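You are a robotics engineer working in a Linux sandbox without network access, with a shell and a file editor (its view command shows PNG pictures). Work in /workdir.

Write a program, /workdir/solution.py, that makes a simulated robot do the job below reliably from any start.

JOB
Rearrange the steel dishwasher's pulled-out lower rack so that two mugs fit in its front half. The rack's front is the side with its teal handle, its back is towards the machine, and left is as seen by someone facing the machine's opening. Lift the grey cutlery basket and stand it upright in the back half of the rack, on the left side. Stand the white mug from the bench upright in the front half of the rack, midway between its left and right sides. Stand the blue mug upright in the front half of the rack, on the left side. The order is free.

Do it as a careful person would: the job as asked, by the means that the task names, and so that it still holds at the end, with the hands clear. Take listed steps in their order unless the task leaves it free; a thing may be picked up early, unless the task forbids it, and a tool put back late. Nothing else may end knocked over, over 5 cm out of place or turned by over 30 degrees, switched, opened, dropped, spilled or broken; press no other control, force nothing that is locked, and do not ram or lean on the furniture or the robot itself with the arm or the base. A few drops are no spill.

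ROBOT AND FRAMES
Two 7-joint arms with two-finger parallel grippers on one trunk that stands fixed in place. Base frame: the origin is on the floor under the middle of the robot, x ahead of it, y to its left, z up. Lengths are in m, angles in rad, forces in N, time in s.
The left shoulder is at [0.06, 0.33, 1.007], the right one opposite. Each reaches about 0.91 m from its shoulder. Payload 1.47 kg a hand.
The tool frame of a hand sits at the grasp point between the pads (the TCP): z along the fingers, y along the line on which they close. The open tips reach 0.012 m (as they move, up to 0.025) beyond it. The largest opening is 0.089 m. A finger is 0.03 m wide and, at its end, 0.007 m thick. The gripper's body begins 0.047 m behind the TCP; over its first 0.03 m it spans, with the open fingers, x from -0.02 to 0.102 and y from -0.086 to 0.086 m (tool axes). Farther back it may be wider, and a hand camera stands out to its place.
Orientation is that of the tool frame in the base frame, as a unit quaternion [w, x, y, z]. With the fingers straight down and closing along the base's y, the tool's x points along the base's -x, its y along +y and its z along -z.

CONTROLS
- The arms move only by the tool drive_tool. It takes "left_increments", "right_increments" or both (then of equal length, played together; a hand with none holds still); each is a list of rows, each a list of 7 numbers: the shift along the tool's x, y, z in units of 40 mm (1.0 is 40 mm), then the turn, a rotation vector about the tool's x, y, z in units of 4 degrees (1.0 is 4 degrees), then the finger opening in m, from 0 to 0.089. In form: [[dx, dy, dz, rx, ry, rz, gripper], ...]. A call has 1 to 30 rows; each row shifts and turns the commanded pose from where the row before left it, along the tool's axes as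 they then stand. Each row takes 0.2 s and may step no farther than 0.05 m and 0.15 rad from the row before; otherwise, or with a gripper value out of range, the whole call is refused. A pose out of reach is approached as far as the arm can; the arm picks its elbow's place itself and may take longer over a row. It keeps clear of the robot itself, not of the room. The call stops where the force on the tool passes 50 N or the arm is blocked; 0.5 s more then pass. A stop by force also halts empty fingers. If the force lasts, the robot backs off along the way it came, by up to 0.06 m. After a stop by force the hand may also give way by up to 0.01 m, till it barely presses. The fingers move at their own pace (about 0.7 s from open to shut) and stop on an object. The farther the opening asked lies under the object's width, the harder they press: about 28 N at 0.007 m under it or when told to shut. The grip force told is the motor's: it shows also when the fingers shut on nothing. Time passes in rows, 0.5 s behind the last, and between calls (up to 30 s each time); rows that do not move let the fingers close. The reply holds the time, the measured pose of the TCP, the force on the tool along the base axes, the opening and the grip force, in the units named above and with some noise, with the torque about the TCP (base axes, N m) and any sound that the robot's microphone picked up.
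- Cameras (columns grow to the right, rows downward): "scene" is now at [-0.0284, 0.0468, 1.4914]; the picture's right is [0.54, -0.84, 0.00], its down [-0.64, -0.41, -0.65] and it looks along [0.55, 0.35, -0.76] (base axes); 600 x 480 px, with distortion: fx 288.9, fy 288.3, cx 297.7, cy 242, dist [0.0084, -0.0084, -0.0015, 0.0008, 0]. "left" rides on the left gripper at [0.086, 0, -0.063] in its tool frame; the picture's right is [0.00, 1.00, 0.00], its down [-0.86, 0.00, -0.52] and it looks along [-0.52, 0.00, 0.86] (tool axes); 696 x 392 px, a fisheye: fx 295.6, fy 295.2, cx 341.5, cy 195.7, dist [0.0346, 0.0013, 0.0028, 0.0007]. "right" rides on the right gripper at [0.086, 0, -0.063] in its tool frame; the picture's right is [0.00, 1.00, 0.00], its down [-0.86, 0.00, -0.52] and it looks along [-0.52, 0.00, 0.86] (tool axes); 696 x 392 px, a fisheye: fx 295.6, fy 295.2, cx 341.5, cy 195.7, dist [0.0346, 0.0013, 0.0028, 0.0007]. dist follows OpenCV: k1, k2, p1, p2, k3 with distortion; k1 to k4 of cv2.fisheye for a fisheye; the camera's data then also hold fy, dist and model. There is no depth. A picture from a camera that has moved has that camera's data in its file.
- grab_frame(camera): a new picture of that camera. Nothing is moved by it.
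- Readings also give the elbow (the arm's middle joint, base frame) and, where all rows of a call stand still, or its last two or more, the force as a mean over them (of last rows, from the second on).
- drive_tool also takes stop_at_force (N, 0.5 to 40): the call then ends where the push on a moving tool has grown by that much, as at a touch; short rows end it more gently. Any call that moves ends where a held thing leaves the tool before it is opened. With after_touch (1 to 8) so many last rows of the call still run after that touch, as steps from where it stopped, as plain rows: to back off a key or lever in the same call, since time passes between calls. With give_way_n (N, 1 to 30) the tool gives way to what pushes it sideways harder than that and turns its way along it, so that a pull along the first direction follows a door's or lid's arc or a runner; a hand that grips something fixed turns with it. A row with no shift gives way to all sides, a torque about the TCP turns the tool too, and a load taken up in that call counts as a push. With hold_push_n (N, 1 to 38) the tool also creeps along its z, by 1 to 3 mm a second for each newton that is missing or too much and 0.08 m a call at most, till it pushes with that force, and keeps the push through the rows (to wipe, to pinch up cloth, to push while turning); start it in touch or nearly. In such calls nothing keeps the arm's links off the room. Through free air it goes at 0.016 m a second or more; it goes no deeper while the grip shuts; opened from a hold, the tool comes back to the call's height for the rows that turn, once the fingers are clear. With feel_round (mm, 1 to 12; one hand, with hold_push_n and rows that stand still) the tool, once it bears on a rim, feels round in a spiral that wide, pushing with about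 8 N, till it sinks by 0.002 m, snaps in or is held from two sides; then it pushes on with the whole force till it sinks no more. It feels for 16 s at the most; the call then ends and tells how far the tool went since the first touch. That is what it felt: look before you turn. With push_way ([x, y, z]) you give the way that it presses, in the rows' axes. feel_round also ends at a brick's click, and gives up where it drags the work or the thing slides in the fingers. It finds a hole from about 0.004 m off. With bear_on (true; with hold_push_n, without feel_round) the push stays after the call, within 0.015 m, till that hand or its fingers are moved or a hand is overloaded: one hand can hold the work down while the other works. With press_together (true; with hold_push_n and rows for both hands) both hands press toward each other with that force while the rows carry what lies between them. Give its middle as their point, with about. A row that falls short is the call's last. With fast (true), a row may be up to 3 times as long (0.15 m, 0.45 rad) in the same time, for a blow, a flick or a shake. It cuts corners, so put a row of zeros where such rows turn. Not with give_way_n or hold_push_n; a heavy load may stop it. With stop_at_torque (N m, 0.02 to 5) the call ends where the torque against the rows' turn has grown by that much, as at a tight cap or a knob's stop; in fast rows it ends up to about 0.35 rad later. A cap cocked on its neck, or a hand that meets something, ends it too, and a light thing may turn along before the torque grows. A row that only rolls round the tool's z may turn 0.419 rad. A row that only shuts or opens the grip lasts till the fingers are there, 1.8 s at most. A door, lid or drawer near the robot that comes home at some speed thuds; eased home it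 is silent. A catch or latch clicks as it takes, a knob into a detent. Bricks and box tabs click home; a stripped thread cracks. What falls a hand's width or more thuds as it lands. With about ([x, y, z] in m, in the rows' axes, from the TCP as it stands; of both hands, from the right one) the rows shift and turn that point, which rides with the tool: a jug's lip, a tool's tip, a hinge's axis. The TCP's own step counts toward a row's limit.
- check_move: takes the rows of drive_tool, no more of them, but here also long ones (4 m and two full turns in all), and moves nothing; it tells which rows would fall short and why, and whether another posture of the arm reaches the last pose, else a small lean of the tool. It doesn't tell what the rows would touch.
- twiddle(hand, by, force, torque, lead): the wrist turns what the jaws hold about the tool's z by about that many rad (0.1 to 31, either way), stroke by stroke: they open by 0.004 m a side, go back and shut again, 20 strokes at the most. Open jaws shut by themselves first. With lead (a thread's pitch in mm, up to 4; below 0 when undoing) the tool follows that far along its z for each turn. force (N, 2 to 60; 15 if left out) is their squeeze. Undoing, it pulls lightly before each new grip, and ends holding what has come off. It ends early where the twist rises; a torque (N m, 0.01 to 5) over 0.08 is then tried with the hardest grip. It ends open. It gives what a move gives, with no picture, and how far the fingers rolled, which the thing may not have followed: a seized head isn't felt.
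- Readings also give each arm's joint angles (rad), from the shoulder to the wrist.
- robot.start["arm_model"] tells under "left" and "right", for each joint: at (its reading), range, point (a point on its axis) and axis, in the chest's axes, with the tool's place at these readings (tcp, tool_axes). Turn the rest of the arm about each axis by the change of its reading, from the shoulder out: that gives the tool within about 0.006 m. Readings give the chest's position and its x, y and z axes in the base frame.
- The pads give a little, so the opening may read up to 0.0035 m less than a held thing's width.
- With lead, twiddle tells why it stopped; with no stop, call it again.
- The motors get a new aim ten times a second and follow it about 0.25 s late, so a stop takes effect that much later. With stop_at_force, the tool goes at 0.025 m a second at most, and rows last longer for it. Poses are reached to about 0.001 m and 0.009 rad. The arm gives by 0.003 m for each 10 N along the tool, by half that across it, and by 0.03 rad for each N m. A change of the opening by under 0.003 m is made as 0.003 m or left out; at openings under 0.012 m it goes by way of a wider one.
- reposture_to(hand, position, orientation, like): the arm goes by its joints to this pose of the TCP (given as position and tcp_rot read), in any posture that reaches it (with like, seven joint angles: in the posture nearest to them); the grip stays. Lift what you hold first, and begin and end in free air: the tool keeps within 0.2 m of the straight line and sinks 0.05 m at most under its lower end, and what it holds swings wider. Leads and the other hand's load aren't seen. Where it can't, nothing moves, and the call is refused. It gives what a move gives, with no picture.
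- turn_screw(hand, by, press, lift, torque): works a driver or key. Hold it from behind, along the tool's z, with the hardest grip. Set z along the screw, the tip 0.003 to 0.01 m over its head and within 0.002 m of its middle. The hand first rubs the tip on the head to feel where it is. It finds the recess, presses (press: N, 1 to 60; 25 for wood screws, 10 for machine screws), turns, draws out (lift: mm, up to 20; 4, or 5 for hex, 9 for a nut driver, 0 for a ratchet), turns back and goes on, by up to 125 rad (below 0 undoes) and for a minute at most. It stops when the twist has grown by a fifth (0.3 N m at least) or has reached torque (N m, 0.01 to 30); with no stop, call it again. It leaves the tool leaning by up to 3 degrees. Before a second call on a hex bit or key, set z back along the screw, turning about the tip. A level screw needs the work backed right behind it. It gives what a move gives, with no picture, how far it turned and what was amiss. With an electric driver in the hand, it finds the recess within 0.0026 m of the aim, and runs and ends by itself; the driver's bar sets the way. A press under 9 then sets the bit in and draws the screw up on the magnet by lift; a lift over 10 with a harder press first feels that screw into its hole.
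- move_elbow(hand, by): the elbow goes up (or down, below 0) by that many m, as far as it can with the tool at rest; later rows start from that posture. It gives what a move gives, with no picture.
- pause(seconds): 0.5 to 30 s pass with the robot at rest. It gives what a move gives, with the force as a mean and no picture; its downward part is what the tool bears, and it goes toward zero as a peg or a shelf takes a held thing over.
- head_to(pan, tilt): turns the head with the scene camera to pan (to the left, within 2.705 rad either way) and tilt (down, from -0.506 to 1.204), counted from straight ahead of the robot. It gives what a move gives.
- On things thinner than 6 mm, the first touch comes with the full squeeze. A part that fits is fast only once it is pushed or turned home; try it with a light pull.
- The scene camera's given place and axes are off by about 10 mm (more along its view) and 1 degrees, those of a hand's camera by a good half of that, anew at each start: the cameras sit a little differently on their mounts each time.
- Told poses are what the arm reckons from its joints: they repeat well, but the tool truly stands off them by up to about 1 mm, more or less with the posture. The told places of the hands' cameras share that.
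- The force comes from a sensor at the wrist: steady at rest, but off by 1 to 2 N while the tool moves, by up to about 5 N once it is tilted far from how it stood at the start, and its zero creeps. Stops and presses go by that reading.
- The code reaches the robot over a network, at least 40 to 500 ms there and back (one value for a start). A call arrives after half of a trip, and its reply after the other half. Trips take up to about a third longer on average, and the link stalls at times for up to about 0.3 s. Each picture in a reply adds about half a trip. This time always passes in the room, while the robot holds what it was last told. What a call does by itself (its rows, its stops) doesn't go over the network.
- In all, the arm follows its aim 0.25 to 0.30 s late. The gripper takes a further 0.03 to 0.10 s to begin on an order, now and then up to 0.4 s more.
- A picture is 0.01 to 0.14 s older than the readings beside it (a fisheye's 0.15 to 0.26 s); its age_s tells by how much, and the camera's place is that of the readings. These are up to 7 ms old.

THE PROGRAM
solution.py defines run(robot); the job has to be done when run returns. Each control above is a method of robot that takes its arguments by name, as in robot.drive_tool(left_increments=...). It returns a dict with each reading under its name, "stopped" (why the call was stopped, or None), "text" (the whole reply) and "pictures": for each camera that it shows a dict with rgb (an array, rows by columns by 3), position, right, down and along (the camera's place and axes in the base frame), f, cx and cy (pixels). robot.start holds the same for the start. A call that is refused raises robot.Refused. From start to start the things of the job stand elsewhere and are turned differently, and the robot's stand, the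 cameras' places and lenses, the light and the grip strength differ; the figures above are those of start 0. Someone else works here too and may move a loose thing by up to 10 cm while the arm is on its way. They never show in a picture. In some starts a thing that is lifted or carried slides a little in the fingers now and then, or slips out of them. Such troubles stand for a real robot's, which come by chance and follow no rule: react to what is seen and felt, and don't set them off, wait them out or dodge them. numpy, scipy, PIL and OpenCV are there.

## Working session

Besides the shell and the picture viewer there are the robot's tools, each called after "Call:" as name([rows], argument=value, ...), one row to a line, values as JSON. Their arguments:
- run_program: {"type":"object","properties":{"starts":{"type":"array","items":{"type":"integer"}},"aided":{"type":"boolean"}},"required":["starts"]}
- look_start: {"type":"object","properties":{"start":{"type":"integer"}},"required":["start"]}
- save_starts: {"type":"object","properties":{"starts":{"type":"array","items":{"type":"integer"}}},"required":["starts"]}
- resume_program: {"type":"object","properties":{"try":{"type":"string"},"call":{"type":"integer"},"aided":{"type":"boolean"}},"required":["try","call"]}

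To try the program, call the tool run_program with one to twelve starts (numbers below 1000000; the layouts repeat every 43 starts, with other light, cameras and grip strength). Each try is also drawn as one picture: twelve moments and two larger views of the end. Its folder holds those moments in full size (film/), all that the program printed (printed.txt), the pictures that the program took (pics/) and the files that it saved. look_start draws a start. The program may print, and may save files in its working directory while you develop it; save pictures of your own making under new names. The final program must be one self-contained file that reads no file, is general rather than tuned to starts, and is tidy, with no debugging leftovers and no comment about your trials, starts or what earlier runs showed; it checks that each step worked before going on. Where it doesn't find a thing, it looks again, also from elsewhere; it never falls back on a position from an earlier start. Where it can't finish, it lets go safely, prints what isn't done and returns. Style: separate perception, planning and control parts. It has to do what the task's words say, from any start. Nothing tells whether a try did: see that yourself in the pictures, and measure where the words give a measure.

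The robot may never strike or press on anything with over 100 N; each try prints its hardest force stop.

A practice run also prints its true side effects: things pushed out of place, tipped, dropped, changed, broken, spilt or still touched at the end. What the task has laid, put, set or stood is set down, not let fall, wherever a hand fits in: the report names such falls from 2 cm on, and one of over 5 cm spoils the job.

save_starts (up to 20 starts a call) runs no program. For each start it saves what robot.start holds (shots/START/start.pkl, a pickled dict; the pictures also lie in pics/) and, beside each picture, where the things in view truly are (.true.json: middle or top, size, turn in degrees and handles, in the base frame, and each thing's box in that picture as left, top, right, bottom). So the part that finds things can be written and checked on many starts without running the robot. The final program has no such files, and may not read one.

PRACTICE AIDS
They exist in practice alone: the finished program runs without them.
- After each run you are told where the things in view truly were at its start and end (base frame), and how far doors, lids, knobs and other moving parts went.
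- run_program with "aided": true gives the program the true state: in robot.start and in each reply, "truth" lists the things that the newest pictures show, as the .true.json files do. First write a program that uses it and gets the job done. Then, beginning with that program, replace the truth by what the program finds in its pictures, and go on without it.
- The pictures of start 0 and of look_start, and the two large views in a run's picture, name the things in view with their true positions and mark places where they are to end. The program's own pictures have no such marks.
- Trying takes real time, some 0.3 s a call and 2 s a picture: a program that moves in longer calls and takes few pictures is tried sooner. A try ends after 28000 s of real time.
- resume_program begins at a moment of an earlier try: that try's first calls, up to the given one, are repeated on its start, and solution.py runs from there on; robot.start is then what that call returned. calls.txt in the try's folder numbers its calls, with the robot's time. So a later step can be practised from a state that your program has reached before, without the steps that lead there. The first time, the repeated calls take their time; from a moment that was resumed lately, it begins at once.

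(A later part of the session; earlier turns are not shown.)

Call:
run_program(starts=[95,96,97,98,100,101,102,103])

```text
start 95: the program ran to its end; ended at 410 s after 269 calls; force stops 0; side effects: none; picture: runs/038_start95/film.png
truly, at the start (base frame, m): cutlery basket middle [0.414, 0.754, 0.946], turned 75.0 degrees; lower rack back left spot top [0.174, 0.628, 0.837], turned 75.0 degrees; mug middle [0.435, 0.324, 0.757], turned 30.0 degrees; lower rack front middle spot top [0.407, 0.727, 0.837], turned 75.0 degrees; mug middle [0.461, 0.078, 0.757], turned -14.0 degrees; lower rack front left spot top [0.367, 0.577, 0.837], turned 75.0 degrees; left basket lid middle [0.401, 0.707, 0.965], turned to -0.0 degrees (shut 0.0, open 86.0); right basket lid middle [0.426, 0.801, 0.965], turned to -0.0 degrees (shut 0.0, open 86.0); steel dishwasher lower rack middle [0.358, 0.74, 0.88], slid to 0.525 (shut 0.0, open 0.525); steel dishwasher upper rack middle [-0.155, 0.826, 1.185], slid to 0.0 (shut 0.0, open 0.44); steel dishwasher door middle [0.384, 0.733, 0.764], turned to 90.0 degrees (shut 0.0, open 90.0); steel dishwasher salt cap middle [-0.067, 0.677, 0.778], turned 90.0 degrees
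truly, at the end (base frame, m): cutlery basket middle [0.174, 0.632, 0.946], turned 75.0 degrees; mug middle [0.512, 0.717, 0.884], turned 55.0 degrees; lower rack front middle spot top [0.407, 0.727, 0.837], turned 75.0 degrees; mug middle [0.457, 0.533, 0.884], turned -105.0 degrees; lower rack front left spot top [0.367, 0.577, 0.837], turned 75.0 degrees; steel dishwasher cover release key middle [0.598, 0.585, 0.812], slid to -0.0 (shut 0.0, open 0.002); left basket lid middle [0.161, 0.585, 0.965], turned to -0.0 degrees (shut 0.0, open 86.0); steel dishwasher lower rack middle [0.358, 0.74, 0.88], slid to 0.5248 (shut 0.0, open 0.525); steel dishwasher tablet cover middle [0.628, 0.697, 0.814], slid to 0.066 (shut 0.0, open 0.066); right basket lid middle [0.186, 0.679, 0.965], turned to -0.0 degrees (shut 0.0, open 86.0)
truly, parts that move: left basket lid turns from 0 (shut) to 86 (open) degrees: -0 at the start, -0 to -0 on the way, -0 at the end; right basket lid turns from 0 (shut) to 86 (open) degrees: -0 at the start, -0 to -0 on the way, -0 at the end; steel dishwasher lower rack slides from 0 (shut) to 525 (open) mm: 525 at the start, 524.8 to 525 on the way, 524.8 at the end; steel dishwasher upper rack slides from 0 (shut) to 440 (open) mm: 0 at the start, 0 to 0 on the way, 0 at the end; steel dishwasher door turns from 0 (shut) to 90 (open) degrees: 90 at the start, 90 to 90 on the way, 90 at the end; steel dishwasher cover release key slides from 0 (shut) to 2 (open) mm: -0 at the start, -0 to -0 on the way, -0 at the end; steel dishwasher tablet cover slides from 0 (shut) to 66 (open) mm: 66 at the start, 66 to 66 on the way, 66 at the end

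start 96: the program ran to its end; ended at 420 s after 259 calls; force stops 0; side effects: none; picture: runs/038_start96/film.png
truly, at the start (base frame, m): cutlery basket middle [0.464, 0.804, 0.946], turned 75.0 degrees; lower rack back left spot top [0.224, 0.678, 0.837], turned 75.0 degrees; mug middle [0.467, 0.302, 0.757], turned 122.0 degrees; lower rack front middle spot top [0.457, 0.777, 0.837], turned 75.0 degrees; mug middle [0.522, 0.123, 0.757], turned 7.0 degrees; lower rack front left spot top [0.417, 0.627, 0.837], turned 75.0 degrees; left basket lid middle [0.451, 0.757, 0.965], turned to -0.0 degrees (shut 0.0, open 86.0); right basket lid middle [0.476, 0.851, 0.965], turned to -0.0 degrees (shut 0.0, open 86.0); steel dishwasher lower rack middle [0.408, 0.79, 0.88], slid to 0.525 (shut 0.0, open 0.525); steel dishwasher upper rack middle [-0.105, 0.876, 1.185], slid to 0.0 (shut 0.0, open 0.44); steel dishwasher door middle [0.434, 0.783, 0.764], turned to 90.0 degrees (shut 0.0, open 90.0); steel dishwasher salt cap middle [-0.017, 0.727, 0.778], turned 90.0 degrees
truly, at the end (base frame, m): cutlery basket middle [0.222, 0.682, 0.946], turned 75.0 degrees; mug middle [0.562, 0.767, 0.884], turned 52.0 degrees; lower rack front middle spot top [0.457, 0.777, 0.837], turned 75.0 degrees; mug middle [0.5, 0.587, 0.884], turned -124.0 degrees; lower rack front left spot top [0.417, 0.627, 0.837], turned 75.0 degrees; steel dishwasher cover release key middle [0.648, 0.635, 0.812], slid to -0.0 (shut 0.0, open 0.002); left basket lid middle [0.209, 0.635, 0.965], turned to -0.0 degrees (shut 0.0, open 86.0); right basket lid middle [0.234, 0.729, 0.965], turned to -0.0 degrees (shut 0.0, open 86.0); used tumbler middle [0.615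, 0.293, 0.756], turned 90.0 degrees; steel dishwasher lower rack middle [0.408, 0.79, 0.88], slid to 0.525 (shut 0.0, open 0.525)
truly, parts that move: left basket lid turns from 0 (shut) to 86 (open) degrees: -0 at the start, -0 to -0 on the way, -0 at the end; right basket lid turns from 0 (shut) to 86 (open) degrees: -0 at the start, -0 to -0 on the way, -0 at the end; steel dishwasher lower rack slides from 0 (shut) to 525 (open) mm: 525 at the start, 525 to 525 on the way, 525 at the end; steel dishwasher upper rack slides from 0 (shut) to 440 (open) mm: 0 at the start, 0 to 0 on the way, 0 at the end; steel dishwasher door turns from 0 (shut) to 90 (open) degrees: 90 at the start, 90 to 90 on the way, 90 at the end; steel dishwasher cover release key slides from 0 (shut) to 2 (open) mm: -0 at the start, -0 to -0 on the way, -0 at the end; steel dishwasher tablet cover slides from 0 (shut) to 66 (open) mm: 66 at the start, 66 to 66 on the way, 66 at the end

start 97: the program ran to its end; ended at 353 s after 266 calls; force stops 0; side effects: none; picture: runs/038_start97/film.png
truly, at the start (base frame, m): cutlery basket middle [0.414, 0.754, 0.946], turned 75.0 degrees; lower rack back left spot top [0.174, 0.628, 0.837], turned 75.0 degrees; mug middle [0.42, 0.278, 0.757], turned -61.0 degrees; lower rack front middle spot top [0.407, 0.727, 0.837], turned 75.0 degrees; mug middle [0.467, 0.105, 0.757], turned -81.0 degrees; lower rack front left spot top [0.367, 0.577, 0.837], turned 75.0 degrees; left basket lid middle [0.401, 0.707, 0.965], turned to -0.0 degrees (shut 0.0, open 86.0); steel dishwasher lower rack middle [0.358, 0.74, 0.88], slid to 0.525 (shut 0.0, open 0.525); right basket lid middle [0.426, 0.801, 0.965], turned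 to -0.0 degrees (shut 0.0, open 86.0); steel dishwasher door middle [0.384, 0.733, 0.764], turned to 90.0 degrees (shut 0.0, open 90.0); steel dishwasher upper rack middle [-0.155, 0.826, 1.185], slid to 0.0 (shut 0.0, open 0.44); steel dishwasher salt cap middle [-0.067, 0.677, 0.778], turned 90.0 degrees; steel dishwasher filter middle [-0.033, 0.844, 0.736], turned 90.0 degrees
truly, at the end (base frame, m): cutlery basket middle [0.174, 0.633, 0.946], turned 75.0 degrees; mug middle [0.501, 0.719, 0.884], turned 87.0 degrees; lower rack front middle spot top [0.406, 0.727, 0.837], turned 75.0 degrees; mug middle [0.453, 0.535, 0.884], turned -115.0 degrees; lower rack front left spot top [0.367, 0.577, 0.837], turned 75.0 degrees; steel dishwasher cover release key middle [0.598, 0.585, 0.812], slid to -0.0 (shut 0.0, open 0.002); left basket lid middle [0.161, 0.586, 0.965], turned to -0.0 degrees (shut 0.0, open 86.0); steel dishwasher lower rack middle [0.357, 0.74, 0.88], slid to 0.5247 (shut 0.0, open 0.525); steel dishwasher tablet cover middle [0.628, 0.697, 0.814], slid to 0.066 (shut 0.0, open 0.066); right basket lid middle [0.186, 0.68, 0.965], turned to -0.0 degrees (shut 0.0, open 86.0)
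truly, parts that move: left basket lid turns from 0 (shut) to 86 (open) degrees: -0 at the start, -0 to -0 on the way, -0 at the end; steel dishwasher lower rack slides from 0 (shut) to 525 (open) mm: 525 at the start, 524.7 to 525 on the way, 524.7 at the end; right basket lid turns from 0 (shut) to 86 (open) degrees: -0 at the start, -0 to -0 on the way, -0 at the end; steel dishwasher door turns from 0 (shut) to 90 (open) degrees: 90 at the start, 90 to 90 on the way, 90 at the end; steel dishwasher upper rack slides from 0 (shut) to 440 (open) mm: 0 at the start, 0 to 0 on the way, 0 at the end; steel dishwasher cover release key slides from 0 (shut) to 2 (open) mm: -0 at the start, -0 to -0 on the way, -0 at the end; steel dishwasher tablet cover slides from 0 (shut) to 66 (open) mm: 66 at the start, 66 to 66 on the way, 66 at the end

start 98: the program ran to its end; ended at 379 s after 276 calls; force stops 0; side effects: none; picture: runs/038_start98/film.png
truly, at the start (base frame, m): cutlery basket middle [0.414, 0.804, 0.946], turned 75.0 degrees; lower rack back left spot top [0.174, 0.678, 0.837], turned 75.0 degrees; mug middle [0.424, 0.253, 0.757], turned -158.0 degrees; mug middle [0.488, 0.087, 0.757], turned 63.0 degrees; lower rack front left spot top [0.367, 0.627, 0.837], turned 75.0 degrees; left basket lid middle [0.401, 0.757, 0.965], turned to -0.0 degrees (shut 0.0, open 86.0); steel dishwasher lower rack middle [0.358, 0.79, 0.88], slid to 0.525 (shut 0.0, open 0.525); right basket lid middle [0.426, 0.851, 0.965], turned to -0.0 degrees (shut 0.0, open 86.0); steel dishwasher door middle [0.384, 0.783, 0.764], turned to 90.0 degrees (shut 0.0, open 90.0); steel dishwasher upper rack middle [-0.155, 0.876, 1.185], slid to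 0.0 (shut 0.0, open 0.44); steel dishwasher salt cap middle [-0.067, 0.727, 0.778], turned 90.0 degrees; used tumbler middle [0.565, 0.233, 0.756], turned 90.0 degrees; front cup shelf middle [-0.026, 1.061, 1.246], turned to -0.0 degrees (shut 0.0, open 95.0); dinner plate middle [0.512, -0.205, 0.735], turned 130.0 degrees
truly, at the end (base frame, m): cutlery basket middle [0.173, 0.683, 0.946], turned 75.0 degrees; mug middle [0.512, 0.766, 0.884], turned 55.0 degrees; lower rack front middle spot top [0.407, 0.777, 0.837], turned 75.0 degrees; mug middle [0.457, 0.583, 0.884], turned -106.0 degrees; lower rack front left spot top [0.367, 0.627, 0.837], turned 75.0 degrees; steel dishwasher cover release key middle [0.598, 0.635, 0.812], slid to -0.0 (shut 0.0, open 0.002); left basket lid middle [0.16, 0.636, 0.965], turned to -0.0 degrees (shut 0.0, open 86.0)
truly, parts that move: left basket lid turns from 0 (shut) to 86 (open) degrees: -0 at the start, -0 to -0 on the way, -0 at the end; steel dishwasher lower rack slides from 0 (shut) to 525 (open) mm: 525 at the start, 524.8 to 525 on the way, 524.8 at the end; right basket lid turns from 0 (shut) to 86 (open) degrees: -0 at the start, -0 to -0 on the way, -0 at the end; steel dishwasher door turns from 0 (shut) to 90 (open) degrees: 90 at the start, 90 to 90 on the way, 90 at the end; steel dishwasher upper rack slides from 0 (shut) to 440 (open) mm: 0 at the start, 0 to 0 on the way, 0 at the end; front cup shelf turns from 0 (shut) to 95 (open) degrees: -0 at the start, -0 to -0 on the way, -0 at the end; steel dishwasher cover release key slides from 0 (shut) to 2 (open) mm: -0 at the start, -0 to -0 on the way, -0 at the end; steel dishwasher tablet cover slides from 0 (shut) to 66 (open) mm: 66 at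 the start, 66 to 66 on the way, 66 at the end

start 100: the program ran to its end; ended at 430 s after 322 calls; force stops 0; side effects: none; picture: runs/038_start100/film.png
truly, at the start (base frame, m): cutlery basket middle [0.364, 0.804, 0.946], turned 75.0 degrees; lower rack back left spot top [0.123, 0.678, 0.837], turned 75.0 degrees; mug middle [0.375, 0.302, 0.757], turned -150.0 degrees; mug middle [0.425, 0.132, 0.757], turned -3.0 degrees; lower rack front left spot top [0.317, 0.627, 0.837], turned 75.0 degrees; left basket lid middle [0.351, 0.757, 0.965], turned to -0.0 degrees (shut 0.0, open 86.0); steel dishwasher lower rack middle [0.307, 0.79, 0.88], slid to 0.525 (shut 0.0, open 0.525); right basket lid middle [0.376, 0.851, 0.965], turned to -0.0 degrees (shut 0.0, open 86.0); steel dishwasher door middle [0.334, 0.783, 0.764], turned to 90.0 degrees (shut 0.0, open 90.0); steel dishwasher upper rack middle [-0.205, 0.876, 1.185], slid to 0.0 (shut 0.0, open 0.44); dinner plate middle [0.462, -0.146, 0.735], turned 130.0 degrees; steel dishwasher salt cap middle [-0.117, 0.727, 0.778], turned 90.0 degrees; dinner plate middle [0.461, -0.147, 0.729], turned 110.0 degrees; dinner plate middle [0.46, -0.148, 0.722], turned 90.0 degrees
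truly, at the end (base frame, m): cutlery basket middle [0.121, 0.683, 0.946], turned 75.0 degrees; mug middle [0.455, 0.769, 0.884], turned 73.0 degrees; lower rack front middle spot top [0.356, 0.777, 0.837], turned 75.0 degrees; mug middle [0.401, 0.588, 0.884], turned -124.0 degrees; lower rack front left spot top [0.317, 0.627, 0.837], turned 75.0 degrees; steel dishwasher cover release key middle [0.547, 0.635, 0.812], slid to -0.0 (shut 0.0, open 0.002); used tumbler middle [0.515, 0.292, 0.756], turned 90.0 degrees
truly, parts that move: left basket lid turns from 0 (shut) to 86 (open) degrees: -0 at the start, -0 to -0 on the way, -0 at the end; steel dishwasher lower rack slides from 0 (shut) to 525 (open) mm: 525 at the start, 525 to 525 on the way, 525 at the end; right basket lid turns from 0 (shut) to 86 (open) degrees: -0 at the start, -0 to -0 on the way, -0 at the end; steel dishwasher door turns from 0 (shut) to 90 (open) degrees: 90 at the start, 90 to 90 on the way, 90 at the end; steel dishwasher upper rack slides from 0 (shut) to 440 (open) mm: 0 at the start, 0 to 0 on the way, 0 at the end; steel dishwasher cover release key slides from 0 (shut) to 2 (open) mm: -0 at the start, -0 to -0 on the way, -0 at the end; steel dishwasher tablet cover slides from 0 (shut) to 66 (open) mm: 66 at the start, 66 to 66 on the way, 66 at the end; front cup shelf turns from 0 (shut) to 95 (open) degrees: -0 at the start, -0 to -0 on the way, -0 at the end
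white: it is no longer where it was seen

start 101: the program ran to its end; ended at 412 s after 327 calls; force stops 0; side effects: none; picture: runs/038_start101/film.png
truly, at the start (base frame, m): cutlery basket middle [0.414, 0.754, 0.946], turned 75.0 degrees; lower rack back left spot top [0.174, 0.628, 0.837], turned 75.0 degrees; mug middle [0.424, 0.318, 0.757], turned 136.0 degrees; lower rack front middle spot top [0.407, 0.727, 0.837], turned 75.0 degrees; mug middle [0.45, 0.089, 0.757], turned 109.0 degrees; lower rack front left spot top [0.367, 0.577, 0.837], turned 75.0 degrees; left basket lid middle [0.401, 0.707, 0.965], turned to -0.0 degrees (shut 0.0, open 86.0); steel dishwasher lower rack middle [0.358, 0.74, 0.88], slid to 0.525 (shut 0.0, open 0.525); right basket lid middle [0.426, 0.801, 0.965], turned to -0.0 degrees (shut 0.0, open 86.0); steel dishwasher upper rack middle [-0.155, 0.826, 1.185], slid to 0.0 (shut 0.0, open 0.44); steel dishwasher door middle [0.384, 0.733, 0.764], turned to 90.0 degrees (shut 0.0, open 90.0); steel dishwasher salt cap middle [-0.067, 0.677, 0.778], turned 90.0 degrees; steel dishwasher filter middle [-0.033, 0.844, 0.736], turned 90.0 degrees
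truly, at the end (base frame, m): cutlery basket middle [0.171, 0.633, 0.946], turned 75.0 degrees; mug middle [0.493, 0.684, 0.884], turned -114.0 degrees; lower rack front middle spot top [0.407, 0.727, 0.837], turned 75.0 degrees; mug middle [0.472, 0.566, 0.884], turned 53.0 degrees; lower rack front left spot top [0.367, 0.577, 0.837], turned 75.0 degrees; steel dishwasher cover release key middle [0.598, 0.585, 0.812], slid to -0.0 (shut 0.0, open 0.002); steel dishwasher lower rack middle [0.358, 0.74, 0.88], slid to 0.525 (shut 0.0, open 0.525); left basket lid middle [0.159, 0.586, 0.965], turned to -0.0 degrees (shut 0.0, open 86.0); steel dishwasher tablet cover middle [0.628, 0.697, 0.814], slid to 0.066 (shut 0.0, open 0.066); right basket lid middle [0.184, 0.68, 0.965], turned to -0.0 degrees (shut 0.0, open 86.0)
truly, parts that move: left basket lid turns from 0 (shut) to 86 (open) degrees: -0 at the start, -0 to -0 on the way, -0 at the end; steel dishwasher lower rack slides from 0 (shut) to 525 (open) mm: 525 at the start, 525 to 525 on the way, 525 at the end; right basket lid turns from 0 (shut) to 86 (open) degrees: -0 at the start, -0 to -0 on the way, -0 at the end; steel dishwasher upper rack slides from 0 (shut) to 440 (open) mm: 0 at the start, 0 to 0 on the way, 0 at the end; steel dishwasher door turns from 0 (shut) to 90 (open) degrees: 90 at the start, 90 to 90 on the way, 90 at the end; steel dishwasher cover release key slides from 0 (shut) to 2 (open) mm: -0 at the start, -0 to -0 on the way, -0 at the end; steel dishwasher tablet cover slides from 0 (shut) to 66 (open) mm: 66 at the start, 66 to 66 on the way, 66 at the end
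white: it is no longer where it was seen

start 102: the program ran to its end; ended at 395 s after 310 calls; force stops 0; side effects: none; picture: runs/038_start102/film.png
truly, at the start (base frame, m): cutlery basket middle [0.414, 0.754, 0.946], turned 75.0 degrees; lower rack back left spot top [0.173, 0.628, 0.837], turned 75.0 degrees; mug middle [0.426, 0.343, 0.757], turned 166.0 degrees; lower rack front middle spot top [0.406, 0.727, 0.837], turned 75.0 degrees; mug middle [0.508, 0.031, 0.757], turned -90.0 degrees; lower rack front left spot top [0.367, 0.577, 0.837], turned 75.0 degrees; left basket lid middle [0.401, 0.707, 0.965], turned to -0.0 degrees (shut 0.0, open 86.0); steel dishwasher lower rack middle [0.357, 0.74, 0.88], slid to 0.525 (shut 0.0, open 0.525); right basket lid middle [0.426, 0.801, 0.965], turned to -0.0 degrees (shut 0.0, open 86.0); steel dishwasher upper rack middle [-0.155, 0.826, 1.185], slid to 0.0 (shut 0.0, open 0.44); steel dishwasher door middle [0.384, 0.733, 0.764], turned to 90.0 degrees (shut 0.0, open 90.0); steel dishwasher salt cap middle [-0.067, 0.677, 0.778], turned 90.0 degrees; used tumbler middle [0.565, 0.194, 0.756], turned 90.0 degrees
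truly, at the end (base frame, m): cutlery basket middle [0.17, 0.633, 0.946], turned 75.0 degrees; mug middle [0.512, 0.719, 0.884], turned 55.0 degrees; lower rack front middle spot top [0.406, 0.727, 0.837], turned 75.0 degrees; mug middle [0.457, 0.533, 0.884], turned -98.0 degrees; lower rack front left spot top [0.367, 0.577, 0.837], turned 75.0 degrees; steel dishwasher cover release key middle [0.597, 0.585, 0.812], slid to -0.0 (shut 0.0, open 0.002); steel dishwasher lower rack middle [0.357, 0.74, 0.88], slid to 0.525 (shut 0.0, open 0.525); left basket lid middle [0.158, 0.586, 0.965], turned to -0.0 degrees (shut 0.0, open 86.0); steel dishwasher tablet cover middle [0.627, 0.697, 0.814], slid to 0.066 (shut 0.0, open 0.066); right basket lid middle [0.183, 0.68, 0.965], turned to -0.0 degrees (shut 0.0, open 86.0)
truly, parts that move: left basket lid turns from 0 (shut) to 86 (open) degrees: -0 at the start, -0 to -0 on the way, -0 at the end; steel dishwasher lower rack slides from 0 (shut) to 525 (open) mm: 525 at the start, 525 to 525 on the way, 525 at the end; right basket lid turns from 0 (shut) to 86 (open) degrees: -0 at the start, -0 to -0 on the way, -0 at the end; steel dishwasher upper rack slides from 0 (shut) to 440 (open) mm: 0 at the start, 0 to 0 on the way, 0 at the end; steel dishwasher door turns from 0 (shut) to 90 (open) degrees: 90 at the start, 90 to 90 on the way, 90 at the end; steel dishwasher cover release key slides from 0 (shut) to 2 (open) mm: -0 at the start, -0 to -0 on the way, -0 at the end; steel dishwasher tablet cover slides from 0 (shut) to 66 (open) mm: 66 at the start, 66 to 66 on the way, 66 at the end
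white: it is no longer where it was seen

start 103: the program ran to its end; ended at 569 s after 327 calls; force stops 0; side effects: none; picture: runs/038_start103/film.png
truly, at the start (base frame, m): cutlery basket middle [0.464, 0.804, 0.946], turned 75.0 degrees; lower rack back left spot top [0.223, 0.678, 0.837], turned 75.0 degrees; mug middle [0.462, 0.407, 0.757], turned -111.0 degrees; lower rack front middle spot top [0.456, 0.777, 0.837], turned 75.0 degrees; mug middle [0.483, 0.155, 0.757], turned 144.0 degrees; lower rack front left spot top [0.417, 0.627, 0.837], turned 75.0 degrees; left basket lid middle [0.451, 0.757, 0.965], turned to -0.0 degrees (shut 0.0, open 86.0); steel dishwasher upper rack middle [-0.105, 0.876, 1.185], slid to 0.0 (shut 0.0, open 0.44); steel dishwasher lower rack middle [0.407, 0.79, 0.88], slid to 0.525 (shut 0.0, open 0.525); right basket lid middle [0.476, 0.851, 0.965], turned to -0.0 degrees (shut 0.0, open 86.0); steel dishwasher salt cap middle [-0.017, 0.727, 0.778], turned 90.0 degrees; steel dishwasher door middle [0.434, 0.783, 0.764], turned to 90.0 degrees (shut 0.0, open 90.0)
truly, at the end (base frame, m): cutlery basket middle [0.223, 0.682, 0.946], turned 75.0 degrees; mug middle [0.548, 0.771, 0.884], turned 94.0 degrees; lower rack front middle spot top [0.456, 0.777, 0.837], turned 75.0 degrees; mug middle [0.505, 0.585, 0.884], turned -105.0 degrees; lower rack front left spot top [0.417, 0.627, 0.837], turned 75.0 degrees; steel dishwasher cover release key middle [0.647, 0.635, 0.812], slid to -0.0 (shut 0.0, open 0.002); left basket lid middle [0.21, 0.635, 0.965], turned to -0.0 degrees (shut 0.0, open 86.0); used tumbler middle [0.615, 0.324, 0.756], turned 90.0 degrees; right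 basket lid middle [0.235, 0.729, 0.965], turned to -0.0 degrees (shut 0.0, open 86.0); steel dishwasher lower rack middle [0.407, 0.79, 0.88], slid to 0.5249 (shut 0.0, open 0.525)
truly, parts that move: left basket lid turns from 0 (shut) to 86 (open) degrees: -0 at the start, -0 to -0 on the way, -0 at the end; steel dishwasher upper rack slides from 0 (shut) to 440 (open) mm: 0 at the start, 0 to 0 on the way, 0 at the end; steel dishwasher lower rack slides from 0 (shut) to 525 (open) mm: 525 at the start, 524.9 to 525 on the way, 524.9 at the end; right basket lid turns from 0 (shut) to 86 (open) degrees: -0 at the start, -0 to -0 on the way, -0 at the end; steel dishwasher door turns from 0 (shut) to 90 (open) degrees: 90 at the start, 90 to 90 on the way, 90 at the end; steel dishwasher cover release key slides from 0 (shut) to 2 (open) mm: -0 at the start, -0 to -0 on the way, -0 at the end; steel dishwasher tablet cover slides from 0 (shut) to 66 (open) mm: 66 at the start, 66 to 66 on the way, 66 at the end
```

```bash
cd /workdir && wc -l solution.py && md5sum solution.py && grep -n -i -E "DBG|truth|open\(|pickle" solution.py | head; ls; ls tries 2>/dev/null | tail -15
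```

```text
1343 solution.py
a96d704708efc7a921b90ee642a3a37a  solution.py
dev
fk.sh
mk.sh
pics
runs
shots
solution.py
src
start0
v
```

```bash
cd /workdir && ls runs | tail -12; ls runs/$(ls runs | tail -1); cat mk.sh; cp solution.py /tmp/sol_before.py; ./mk.sh final; cmp solution.py /tmp/sol_before.py && echo same
```

```text
037_start73
037_start75
037_start89
037_start93
038_start100
038_start101
038_start102
038_start103
038_start95
038_start96
038_start97
038_start98
calls.txt
film
film.png
pics
printed.txt
solution.py
#!/bin/bash
cd /workdir; if [ "$1" = final ]; then cat src/*.py | grep -v "print('DBG" > solution.py; else cat src/*.py dev/aid.py $@ > solution.py; fi; python3 -c "import ast;ast.parse(open('solution.py').read())"; wc -l solution.py
1343 solution.py
same
```

```bash
cd /workdir && sed -n 1,460p solution.py
```

```text
"""Moves the cutlery basket to the back of the dishwasher's lower rack and stands two mugs in front.

The left hand does the work and all the close looking; the right one is parked out of its way.
The parts below are: geometry, shapes of the things, perception, planning, control and the job.
"""
from copy import copy
from dataclasses import dataclass
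from itertools import combinations, product
from typing import Callable

import cv2
import numpy as np
from scipy.ndimage import gaussian_filter1d, maximum_filter
from scipy.optimize import least_squares
from scipy.spatial.transform import Rotation


class Trouble(Exception):
    """A step did not work out; the message says how."""


# ======================================================================================
# Geometry
# ======================================================================================

UP = np.array([0.0, 0.0, 1.0])


def unit(vectors):
    return vectors / (np.linalg.norm(vectors, axis=-1, keepdims=True) + 1e-12)


def wrap(angle):
    return (angle + np.pi) % (2 * np.pi) - np.pi


def turn(rotation_vector):
    return Rotation.from_rotvec(rotation_vector).as_matrix()


def turn_vector(matrix):
    return Rotation.from_matrix(matrix).as_rotvec()


class Pose:
    """A place p with axes R. Calling it takes points from its own frame to its parent's."""

    def __init__(self, p=(0.0, 0.0, 0.0), R=None):
        self.p = np.array(p, float)
        self.R = np.eye(3) if R is None else np.array(R, float)

    @staticmethod
    def upright(p, yaw=0.0):
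        return Pose(p, turn(yaw * UP))

    @staticmethod
    def fingers_down(p, yaw, lean=0.0):
        """A tool pose with its camera toward yaw; lean tips the fingers that way."""
        return Pose(p, turn(yaw * UP) @ np.diag([1.0, -1.0, -1.0]) @ turn([0.0, lean, 0.0]))

    def __call__(self, points):
        return np.asarray(points, float) @ self.R.T + self.p

    def __matmul__(self, other):
        return Pose(self(other.p), self.R @ other.R)

    def inverse(self):
        return Pose(-self.p @ self.R, self.R.T)

    def shifted(self, shift):
        """Shifted along the parent's axes."""
        return Pose(self.p + shift, self.R)

    def nudged(self, change):
        """Shifted by change[:3] along, and turned by change[3:] about, its own axes."""
        return self @ Pose(change[:3], turn(change[3:]))

    @property
    def yaw(self):
        return np.arctan2(self.R[1, 0], self.R[0, 0])

    @property
    def tilt(self):
        return np.arccos(np.clip(self.R[2, 2], -1.0, 1.0))


def distance(one, other):
    return np.linalg.norm(one.p - other.p)


def between(start, goal, share):
    return Pose(start.p + share * (goal.p - start.p), start.R @ turn(share * turn_vector(start.R.T @ goal.R)))


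def in_steps(start, path, shift, spin):
    """Poses along the path from the start on, no more than this shift and this spin apart."""
    for goal in path:
        count = 1 + int(max(distance(start, goal) / shift, np.linalg.norm(turn_vector(start.R.T @ goal.R)) / spin))
        yield from (between(start, goal, share) for share in np.arange(1, count + 1) / count)
        start = goal


def along_segments(segments, spacing):
    """Points along straight segments, and the direction at each."""
    points, directions = [], []
    for start, end in np.array(segments, float):
        count = max(2, int(round(np.linalg.norm(end - start) / spacing)) + 1)
        points.append(np.linspace(start, end, count))
        directions.append(np.tile(unit(end - start), (count, 1)))
    return np.vstack(points), np.vstack(directions)


def circle(radius, height, count=36):
    angles = np.linspace(0.0, 2 * np.pi, count, endpoint=False)
    return np.c_[radius * np.cos(angles), radius * np.sin(angles), np.full(count, height)]


def box_skin(low, high, spacing=0.012):
    """Points all over the faces of a box."""
    axes = [np.linspace(a, b, max(2, int((b - a) / spacing) + 2)) for a, b in zip(low, high)]
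    grid = np.stack(np.meshgrid(*axes), -1).reshape(-1, 3)
    return grid[(np.isclose(grid, low) | np.isclose(grid, high)).any(axis=1)]


def gap_to_boxes(points, boxes):
    """The least distance from any point to any box (low, high); below 0 if one lies inside."""
    gap = np.inf
    for low, high in boxes:
        beyond = np.maximum(low - points, points - high)
        distance = np.linalg.norm(np.maximum(beyond, 0.0), axis=1) + np.minimum(beyond.max(axis=1), 0.0)
        gap = min(gap, distance.min(initial=np.inf))
    return gap


# ======================================================================================
# Shapes of the things
# ======================================================================================

@dataclass
class Lines:
    """Thin strokes by which a thing is known in a picture."""
    points: np.ndarray
    along: np.ndarray
    width: float
    may_be_dark: bool = False


# The rack's frame lies in the middle of its floor: x toward its front, y to the right as seen
# by someone facing the machine, z up.
RACK_HEIGHT = 0.837
BENCH_Z = -0.127
DOOR_Z = -0.054
TINE_ROWS_X = (-0.146, -0.0553, 0.0553, 0.146)
TINE_HEIGHT = 0.07
CROSS_WIRES_X = TINE_ROWS_X + (-0.2145, -0.185, -0.015, 0.015, 0.185, 0.2145)
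LONG_WIRES_Y = (-0.235, -0.195, -0.078, 0.0, 0.109, 0.195, 0.235)
RAILS_Z = (0.0715, 0.131)
RACK_SIDE = 0.2565
RACK_END = 0.254
RACK_WIRES = Lines(*along_segments(
    [((x, -0.22, -0.002), (x, 0.22, -0.002)) for x in CROSS_WIRES_X]
    + [((-0.2, y, -0.002), (0.2, y, -0.002)) for y in LONG_WIRES_Y]
    + [((-0.19, y, z), (0.19, y, z)) for y in (-RACK_SIDE, RACK_SIDE) for z in RAILS_Z], 0.015),
    width=0.0035, may_be_dark=True)
RACK_HANDLE = Lines(*along_segments([((0.26, -0.076, 0.185), (0.26, 0.076, 0.185))], 0.008), width=0.022)
RACK_HANDLE_SKIN = box_skin((0.25, -0.085, 0.16), (0.272, 0.085, 0.205))


def rack_skin():
    """Points on what stands up from the rack's floor, and on the door's side beneath it."""
    outline = [(RACK_END, -0.21), (RACK_END, 0.21), (0.21, RACK_SIDE), (-RACK_END, RACK_SIDE),
               (-RACK_END, -RACK_SIDE), (0.21, -RACK_SIDE), (RACK_END, -0.21)]
    walls = [((*a, z), (*b, z)) for a, b in zip(outline, outline[1:]) for z in (0.03, 0.1, *RAILS_Z)]
    tines = [((x, y, 0.0), (x, y - 0.014, TINE_HEIGHT))
             for x in TINE_ROWS_X for y in 0.218 - 0.0302 * np.arange(15)]
    door = [((-0.22, y, z), (0.4, y, z)) for y in (-0.3, 0.3) for z in (-0.06, -0.035)]
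    wheels = [((-0.22, y, 0.0), (0.22, y, 0.0)) for y in (-0.275, 0.275)]
    return np.vstack([along_segments(walls + tines + door + wheels, 0.008)[0], RACK_HANDLE_SKIN])


RACK_SKIN = rack_skin()

# The basket's frame lies in the middle of its foot, with x along its handle: a teal arch on two posts.
LID_Z = 0.129
BASKET_TOP = Pose([0.0, 0.0, 0.208])
BASKET_BARS = Lines(*along_segments(
    [((x, side * 0.022, LID_Z), (x, side * 0.073, LID_Z))
     for x in np.linspace(-0.098, 0.098, 14) for side in (-1, 1)]
    + [((-0.09, y, LID_Z), (0.09, y, LID_Z)) for y in (-0.047, 0.047)], 0.015), width=0.004)
ARCH = [(-0.107, 0.126), (-0.107, 0.2), (-0.04, 0.211), (0.04, 0.211), (0.107, 0.2), (0.107, 0.126)]
BASKET_HANDLE_EDGES = along_segments(
    [((x0, y, z0), (x1, y, z1)) for (x0, z0), (x1, z1) in zip(ARCH, ARCH[1:]) for y in (-0.008, 0.008)], 0.01)[0]
BASKET_BODY_SKIN = box_skin((-0.114, -0.09, 0.0), (0.114, 0.09, LID_Z + 0.003))
BASKET_HANDLE_SKIN = box_skin((-0.114, -0.01, 0.19), (0.114, 0.01, 0.219))

# A mug's frame lies in the middle of its foot, with x toward its handle.
MUG_RADIUS = 0.039
MUG_HEIGHT = 0.095
MUG_PINCH_RADIUS = 0.0338    # flat pads that close on the curved wall always meet at this radius
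MUG_RIM = Lines(circle(0.0375, MUG_HEIGHT + 0.0035, 48), np.cross(UP, circle(1.0, 0.0, 48)), width=0.0035)
GLASS_RIM = Lines(circle(0.039, 0.092, 48), MUG_RIM.along, width=0.003, may_be_dark=True)
MUG_HANDLE_TOP = np.array([[0.045, 0, 0.084], [0.051, 0, 0.085], [0.057, 0, 0.083],
                           [0.063, 0, 0.079], [0.069, 0, 0.072]])
MUG_HANDLE_BOX = (np.array([MUG_RADIUS, -0.007, 0.02]), np.array([0.078, 0.007, 0.087]))
MUG_BODY_SKIN = np.vstack([circle(MUG_RADIUS, z) for z in np.linspace(0.0, MUG_HEIGHT, 8)])
MUG_HANDLE_SKIN = box_skin(*MUG_HANDLE_BOX)
MUG_SKIN = np.vstack([MUG_BODY_SKIN, MUG_HANDLE_SKIN])

# The arm and its hand.
SHOULDER = np.array([0.06, 0.33, 1.007])
WRIST_BEHIND_TOOL = 0.247
WRIST_OFFSET = 0.076
ARM_REACH = (0.152, 0.628)
FULL_OPENING = 0.089
CAMERA_IN_TOOL = np.array([0.086, 0.0, -0.063])


def finger_boxes(opening):
    """Boxes round the two fingers and their links, in the tool's frame."""
    tip = 0.025 - 0.013 * (opening / FULL_OPENING) ** 2
    boxes = []
    for half_width, thickness, back, front in ((0.015, 0.012, tip - 0.035, tip),
                                               (0.02, 0.025, -0.047, tip - 0.035),
                                               (0.02, 0.042, -0.08, -0.047)):
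        for side in (-1, 1):
            inner, outer = sorted((side * opening / 2, side * (opening / 2 + thickness)))
            boxes.append((np.array([-half_width, inner, back]), np.array([half_width, outer, front])))
    return boxes


def hand_boxes(opening):
    """The fingers, the camera and the gripper's round body."""
    body = [(np.array([-x, -y, -0.3]), np.array([x, y, -0.083]))
            for x, y in ((0.05, 0.017), (0.032, 0.034), (0.012, 0.049))]
    return finger_boxes(opening) + body + [(np.array([-0.02, -0.04, -0.1]), np.array([0.102, 0.04, -0.047]))]


# ======================================================================================
# Perception
# ======================================================================================

def without_cast(rgb):
    """The picture with its commonest pale tint made grey; what is burnt out stays white."""
    usable = rgb[(rgb.min(axis=-1) > 50) & (rgb.max(axis=-1) < 245)][::16]
    tints, grey = usable / usable.mean(axis=1, keepdims=True), np.ones(3, np.float32)
    for radius in (0.25, 0.12, 0.06):
        near = tints[np.linalg.norm(tints - grey, axis=1) < radius]
        grey = np.median(near, axis=0) if len(near) > 50 else grey
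    return np.minimum(rgb / grey, 255 / grey.max())


def tealness(rgb):
    red, green, blue = np.moveaxis(without_cast(rgb), -1, 0)
    lead = np.minimum(green, blue) - red - 0.7 * abs(green - blue)
    return np.clip(6 * lead / (np.maximum(green, blue) + 12.0) - 0.1, 0, 1)


class View:
    """A picture of a hand's fisheye camera. `mount` corrects where the camera sits on the hand."""

    def __init__(self, picture, mount=np.zeros(6)):
        axes = np.array([picture["right"], picture["down"], picture["along"]], float).T
        self.told = Pose(picture["position"], Rotation.from_matrix(axes).as_matrix())
        self.pose = self.told.nudged(mount)
        self.focal = np.array([picture["f"], picture.get("fy", picture["f"])])
        self.centre = np.array([picture["cx"], picture["cy"]])
        self.distortion = np.array(picture["dist"], float)
        rgb = cv2.GaussianBlur(np.asarray(picture["rgb"], np.float32), (0, 0), 0.6)
        red, green, blue = np.moveaxis(rgb, -1, 0)
        level, least = rgb.max(axis=-1) + 12.0, rgb.min(axis=-1)
        self.shade = np.log(rgb.mean(axis=-1) + 15.0)
        self.white = 0.5 * np.log((least + 15.0) / (265.0 - least))    # keeps its contrast in glare
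        self.teal = tealness(rgb)
        self.blue = np.clip((blue - np.maximum(red, green)) / level * 5 - 0.7, 0, 1)
        self.colourful = (level - 12.0 - least) / level
        self.open = np.zeros(self.shade.shape, np.float32)
        self.open[2:-2, 2:-2] = 1.0
        rows, columns = np.indices(self.shade.shape)
        self.open *= np.hypot(columns - self.centre[0], rows - self.centre[1]) < 0.475 * rgb.shape[1]

    def project(self, points, pose=None):
        pose = pose or self.pose
        x, y, z = np.moveaxis((points - pose.p) @ pose.R, -1, 0)
        radius = np.hypot(x, y) + 1e-12
        angle = np.arctan2(radius, z)
        scale = angle * np.polyval([*self.distortion[3::-1], 1.0], angle ** 2) / radius
        return np.stack([x * scale, y * scale], -1) * self.focal + self.centre

    def read(self, layer, points):
        """The values of a layer of the picture at these points; nan where they are out of sight."""
        pixels = self.project(points).astype(np.float32)
        flat = pixels.reshape(len(pixels), -1, 2)
        values, seen = (cv2.remap(image, flat, None, cv2.INTER_LINEAR) for image in (layer, self.open))
        return np.where(seen > 0.99, values, np.nan).reshape(pixels.shape[:-1])

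    def without(self, *clouds):
        """This view with the outlines of these point clouds counted as out of sight."""
        other = copy(self)
        other.open = self.open.copy()
        for cloud in clouds:
            outline = cv2.convexHull(self.project(cloud).astype(np.int32))
            cv2.fillConvexPoly(other.open, outline, 0.0)
            cv2.polylines(other.open, [outline], True, 0.0, 5)
        return other

    def taken_from(self, pose):
        other = copy(self)
        other.pose = pose
        return other


def hand_view(picture, tool, opening, mount=np.zeros(6)):
    """The view of a hand's camera, less what the fingers hide."""
    return View(picture, mount).without(*(tool(box_skin(*box)) for box in finger_boxes(opening)))


def mean_seen(values, least=1):
    seen = values[~np.isnan(values)]
    return seen.mean() if len(seen) >= least else np.nan


def best_of(choices):
    """The best of (score, choice) pairs."""
    return max(choices, key=lambda choice: choice[0])[1]


def sweep(view, lines, frame, half, layer=None, cap=0.25, step=0.002):
    """Slides the lines over the frame's x and y, by up to `half`, and scores how well they show.

    Returns the local bests as (score, pose), the best first.
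    """
    layer = view.shade if layer is None else layer
    gap = 1.15 * lines.width
    span = (np.array(half) / step).astype(int)
    pad = np.ceil((abs(lines.points[:, :2]).max(axis=0) + gap) / step).astype(int) + 1
    xs, ys = (step * np.arange(-n, n + 1) for n in span + pad)
    total = np.zeros(2 * span + 1, np.float32)

    def window(plane, point):
        i, j = np.round(point[:2] / step).astype(int) + pad
        return plane[i:i + total.shape[0], j:j + total.shape[1]]

    def ridge(plane, point, offset):
        return window(plane, point) - (window(plane, point + offset) + window(plane, point - offset)) / 2

    for z in np.unique(lines.points[:, 2]):
        plane = view.read(layer, frame(np.stack(np.meshgrid(xs, ys, [z], indexing="ij"), -1)[:, :, 0]))
        level = lines.points[:, 2] == z
        for point, along in zip(lines.points[level], lines.along[level]):
            across = ridge(plane, point, gap * np.cross(UP, along))
            if lines.may_be_dark:
                across = np.maximum(across, -0.7 * across)
            evidence = np.clip(across, -cap / 2, cap)
            if layer is view.shade:
                evidence -= np.minimum(abs(ridge(plane, point, gap * along)), cap)
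            total += np.nan_to_num(evidence)
    total /= cap * len(lines.points)
    peaks = np.argwhere(total == maximum_filter(total, 7))
    peaks = peaks[np.argsort(-total[tuple(peaks.T)])[:12]]
    return [(total[tuple(at)], frame @ Pose([*((at - span) * step), 0.0])) for at in peaks]


def trace(view, lines, pose, reach):
    """Looks across each point of the lines for the stroke, up to `reach` to either side.

    Returns which points are in sight and which were found, with the pixel found and the
    direction across the stroke in the picture.
    """
    step, blur = 0.0004, 0.42 * lines.width
    points, along = pose(lines.points), lines.along @ pose.R.T
    across = unit(np.cross(along, points - view.pose.p))
    count, margin = int(reach / step), int(2.5 * blur / step)
    offsets = step * np.arange(-count - margin, count + margin + 1)
    strip = points[:, None] + offsets[:, None] * across[:, None]
    profile = np.mean([view.read(view.shade, strip + t * along[:, None]) for t in (-0.002, 0.0, 0.002)], axis=0)
    seen = ~np.isnan(profile).any(axis=1)
    profile = np.nan_to_num(profile - profile[:, [count + margin]])
    curvature = gaussian_filter1d(profile, blur / step, order=2, mode="nearest")
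    response = -curvature[:, margin:-margin] * (blur / step) ** 2
    if lines.may_be_dark:
        response = np.maximum(response, -0.7 * response)
    best = response.argmax(axis=1)
    found = seen & (best > 0) & (best < 2 * count) & (response.max(axis=1) > 0.02)
    pixels = view.project(strip[np.arange(len(best)), best + margin])
    run = unit(view.project(points + 0.002 * along) - view.project(points))
    return seen, found, pixels, np.c_[-run[:, 1], run[:, 0]]


@dataclass
class Fit:
    pose: Pose
    support: float
    coverage: float
    mount: np.ndarray


def align(views, lines, pose, freedom, pivot=None, reaches=(0.005, 0.003, 0.002), mount_freedom=None):
    """Fits the lines to the pictures, starting from `pose`.

    `freedom` tells how far the thing may be off along and about the axes of `pivot` (by default
    its own). With `mount_freedom`, the camera's seat on the hand is fitted too.
    """
    pivot = pivot or pose
    local = pivot.inverse() @ pose
    scale = np.r_[freedom, np.zeros(6) if mount_freedom is None else mount_freedom]
    free = scale > 0

    def state(x):
        change = np.zeros(12)
        change[free] = x * scale[free]
        cameras = [view.pose if mount_freedom is None else view.told.nudged(change[6:]) for view in views]
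        return pivot.nudged(change[:6]) @ local, cameras, change[6:]

    def misses(x, traces):
        """How far, in mm, each stroke found lies from where it is expected."""
        now, cameras, _ = state(x)
        parts = []
        for view, camera, (_, found, pixels, across) in zip(views, cameras, traces):
            points = now(lines.points[found])
            error = ((view.project(points, camera) - pixels[found]) * across[found]).sum(axis=1)
            parts.append(1000 * error * np.linalg.norm(points - camera.p, axis=1) / view.focal[0])
        return np.concatenate(parts)

    x, cameras = np.zeros(free.sum()), [view.pose for view in views]
    for reach in reaches:
        traces = [trace(view.taken_from(camera), lines, pose, reach) for view, camera in zip(views, cameras)]
        x = least_squares(lambda x: np.r_[misses(x, traces), 0.3 * x], x, loss="cauchy", f_scale=200 * reach + 0.2).x
        pose, cameras, mount = state(x)
    seen = sum(in_sight.sum() for in_sight, *_ in traces)
    hits = (abs(misses(x, traces)) < 1.0).sum()
    return Fit(pose, hits / max(seen, 1), seen / len(views) / len(lines.points), mount)


LEVEL_FREEDOM = (0.01, 0.01, 0.0, 0.0, 0.0, 0.03)
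MOUNT_FREEDOM = (0.006, 0.006, 0.01, 0.01, 0.01, 0.01)


def plane_grid(half, step):
    steps = np.arange(-half, half, step)
    return np.stack(np.meshgrid(steps, steps, [0.0], indexing="ij"), -1)[:, :, 0]


def wire_direction(view, centre):
    """The direction, up to quarter turns, in which most strokes run round this point."""
    def order(yaw):
        plane = view.read(view.shade, Pose.upright(centre, yaw)(plane_grid(0.25, 0.002)))
        total = 0.0
        for rows in (plane, plane.T):
            ridges = np.nan_to_num(np.clip(2 * rows[2:-2] - rows[:-4] - rows[4:], -0.4, 0.4))
            total += (ridges.mean(axis=1) ** 2).sum()
        return total

    return max(np.radians(np.arange(0.0, 90.0)), key=order)


def handle_match(view, rack):
    """How well the rack's handle ends where it should; up to 1."""
    ends, outward = rack(RACK_HANDLE.points[[0, -1]]), np.outer([-1, 1], rack.R[:, 1])
    within, beyond = (view.read(view.teal, ends + offsets[:, None, None] * outward)
                      for offsets in (np.linspace(-0.016, 0.0, 9), np.linspace(0.008, 0.024, 9)))
```

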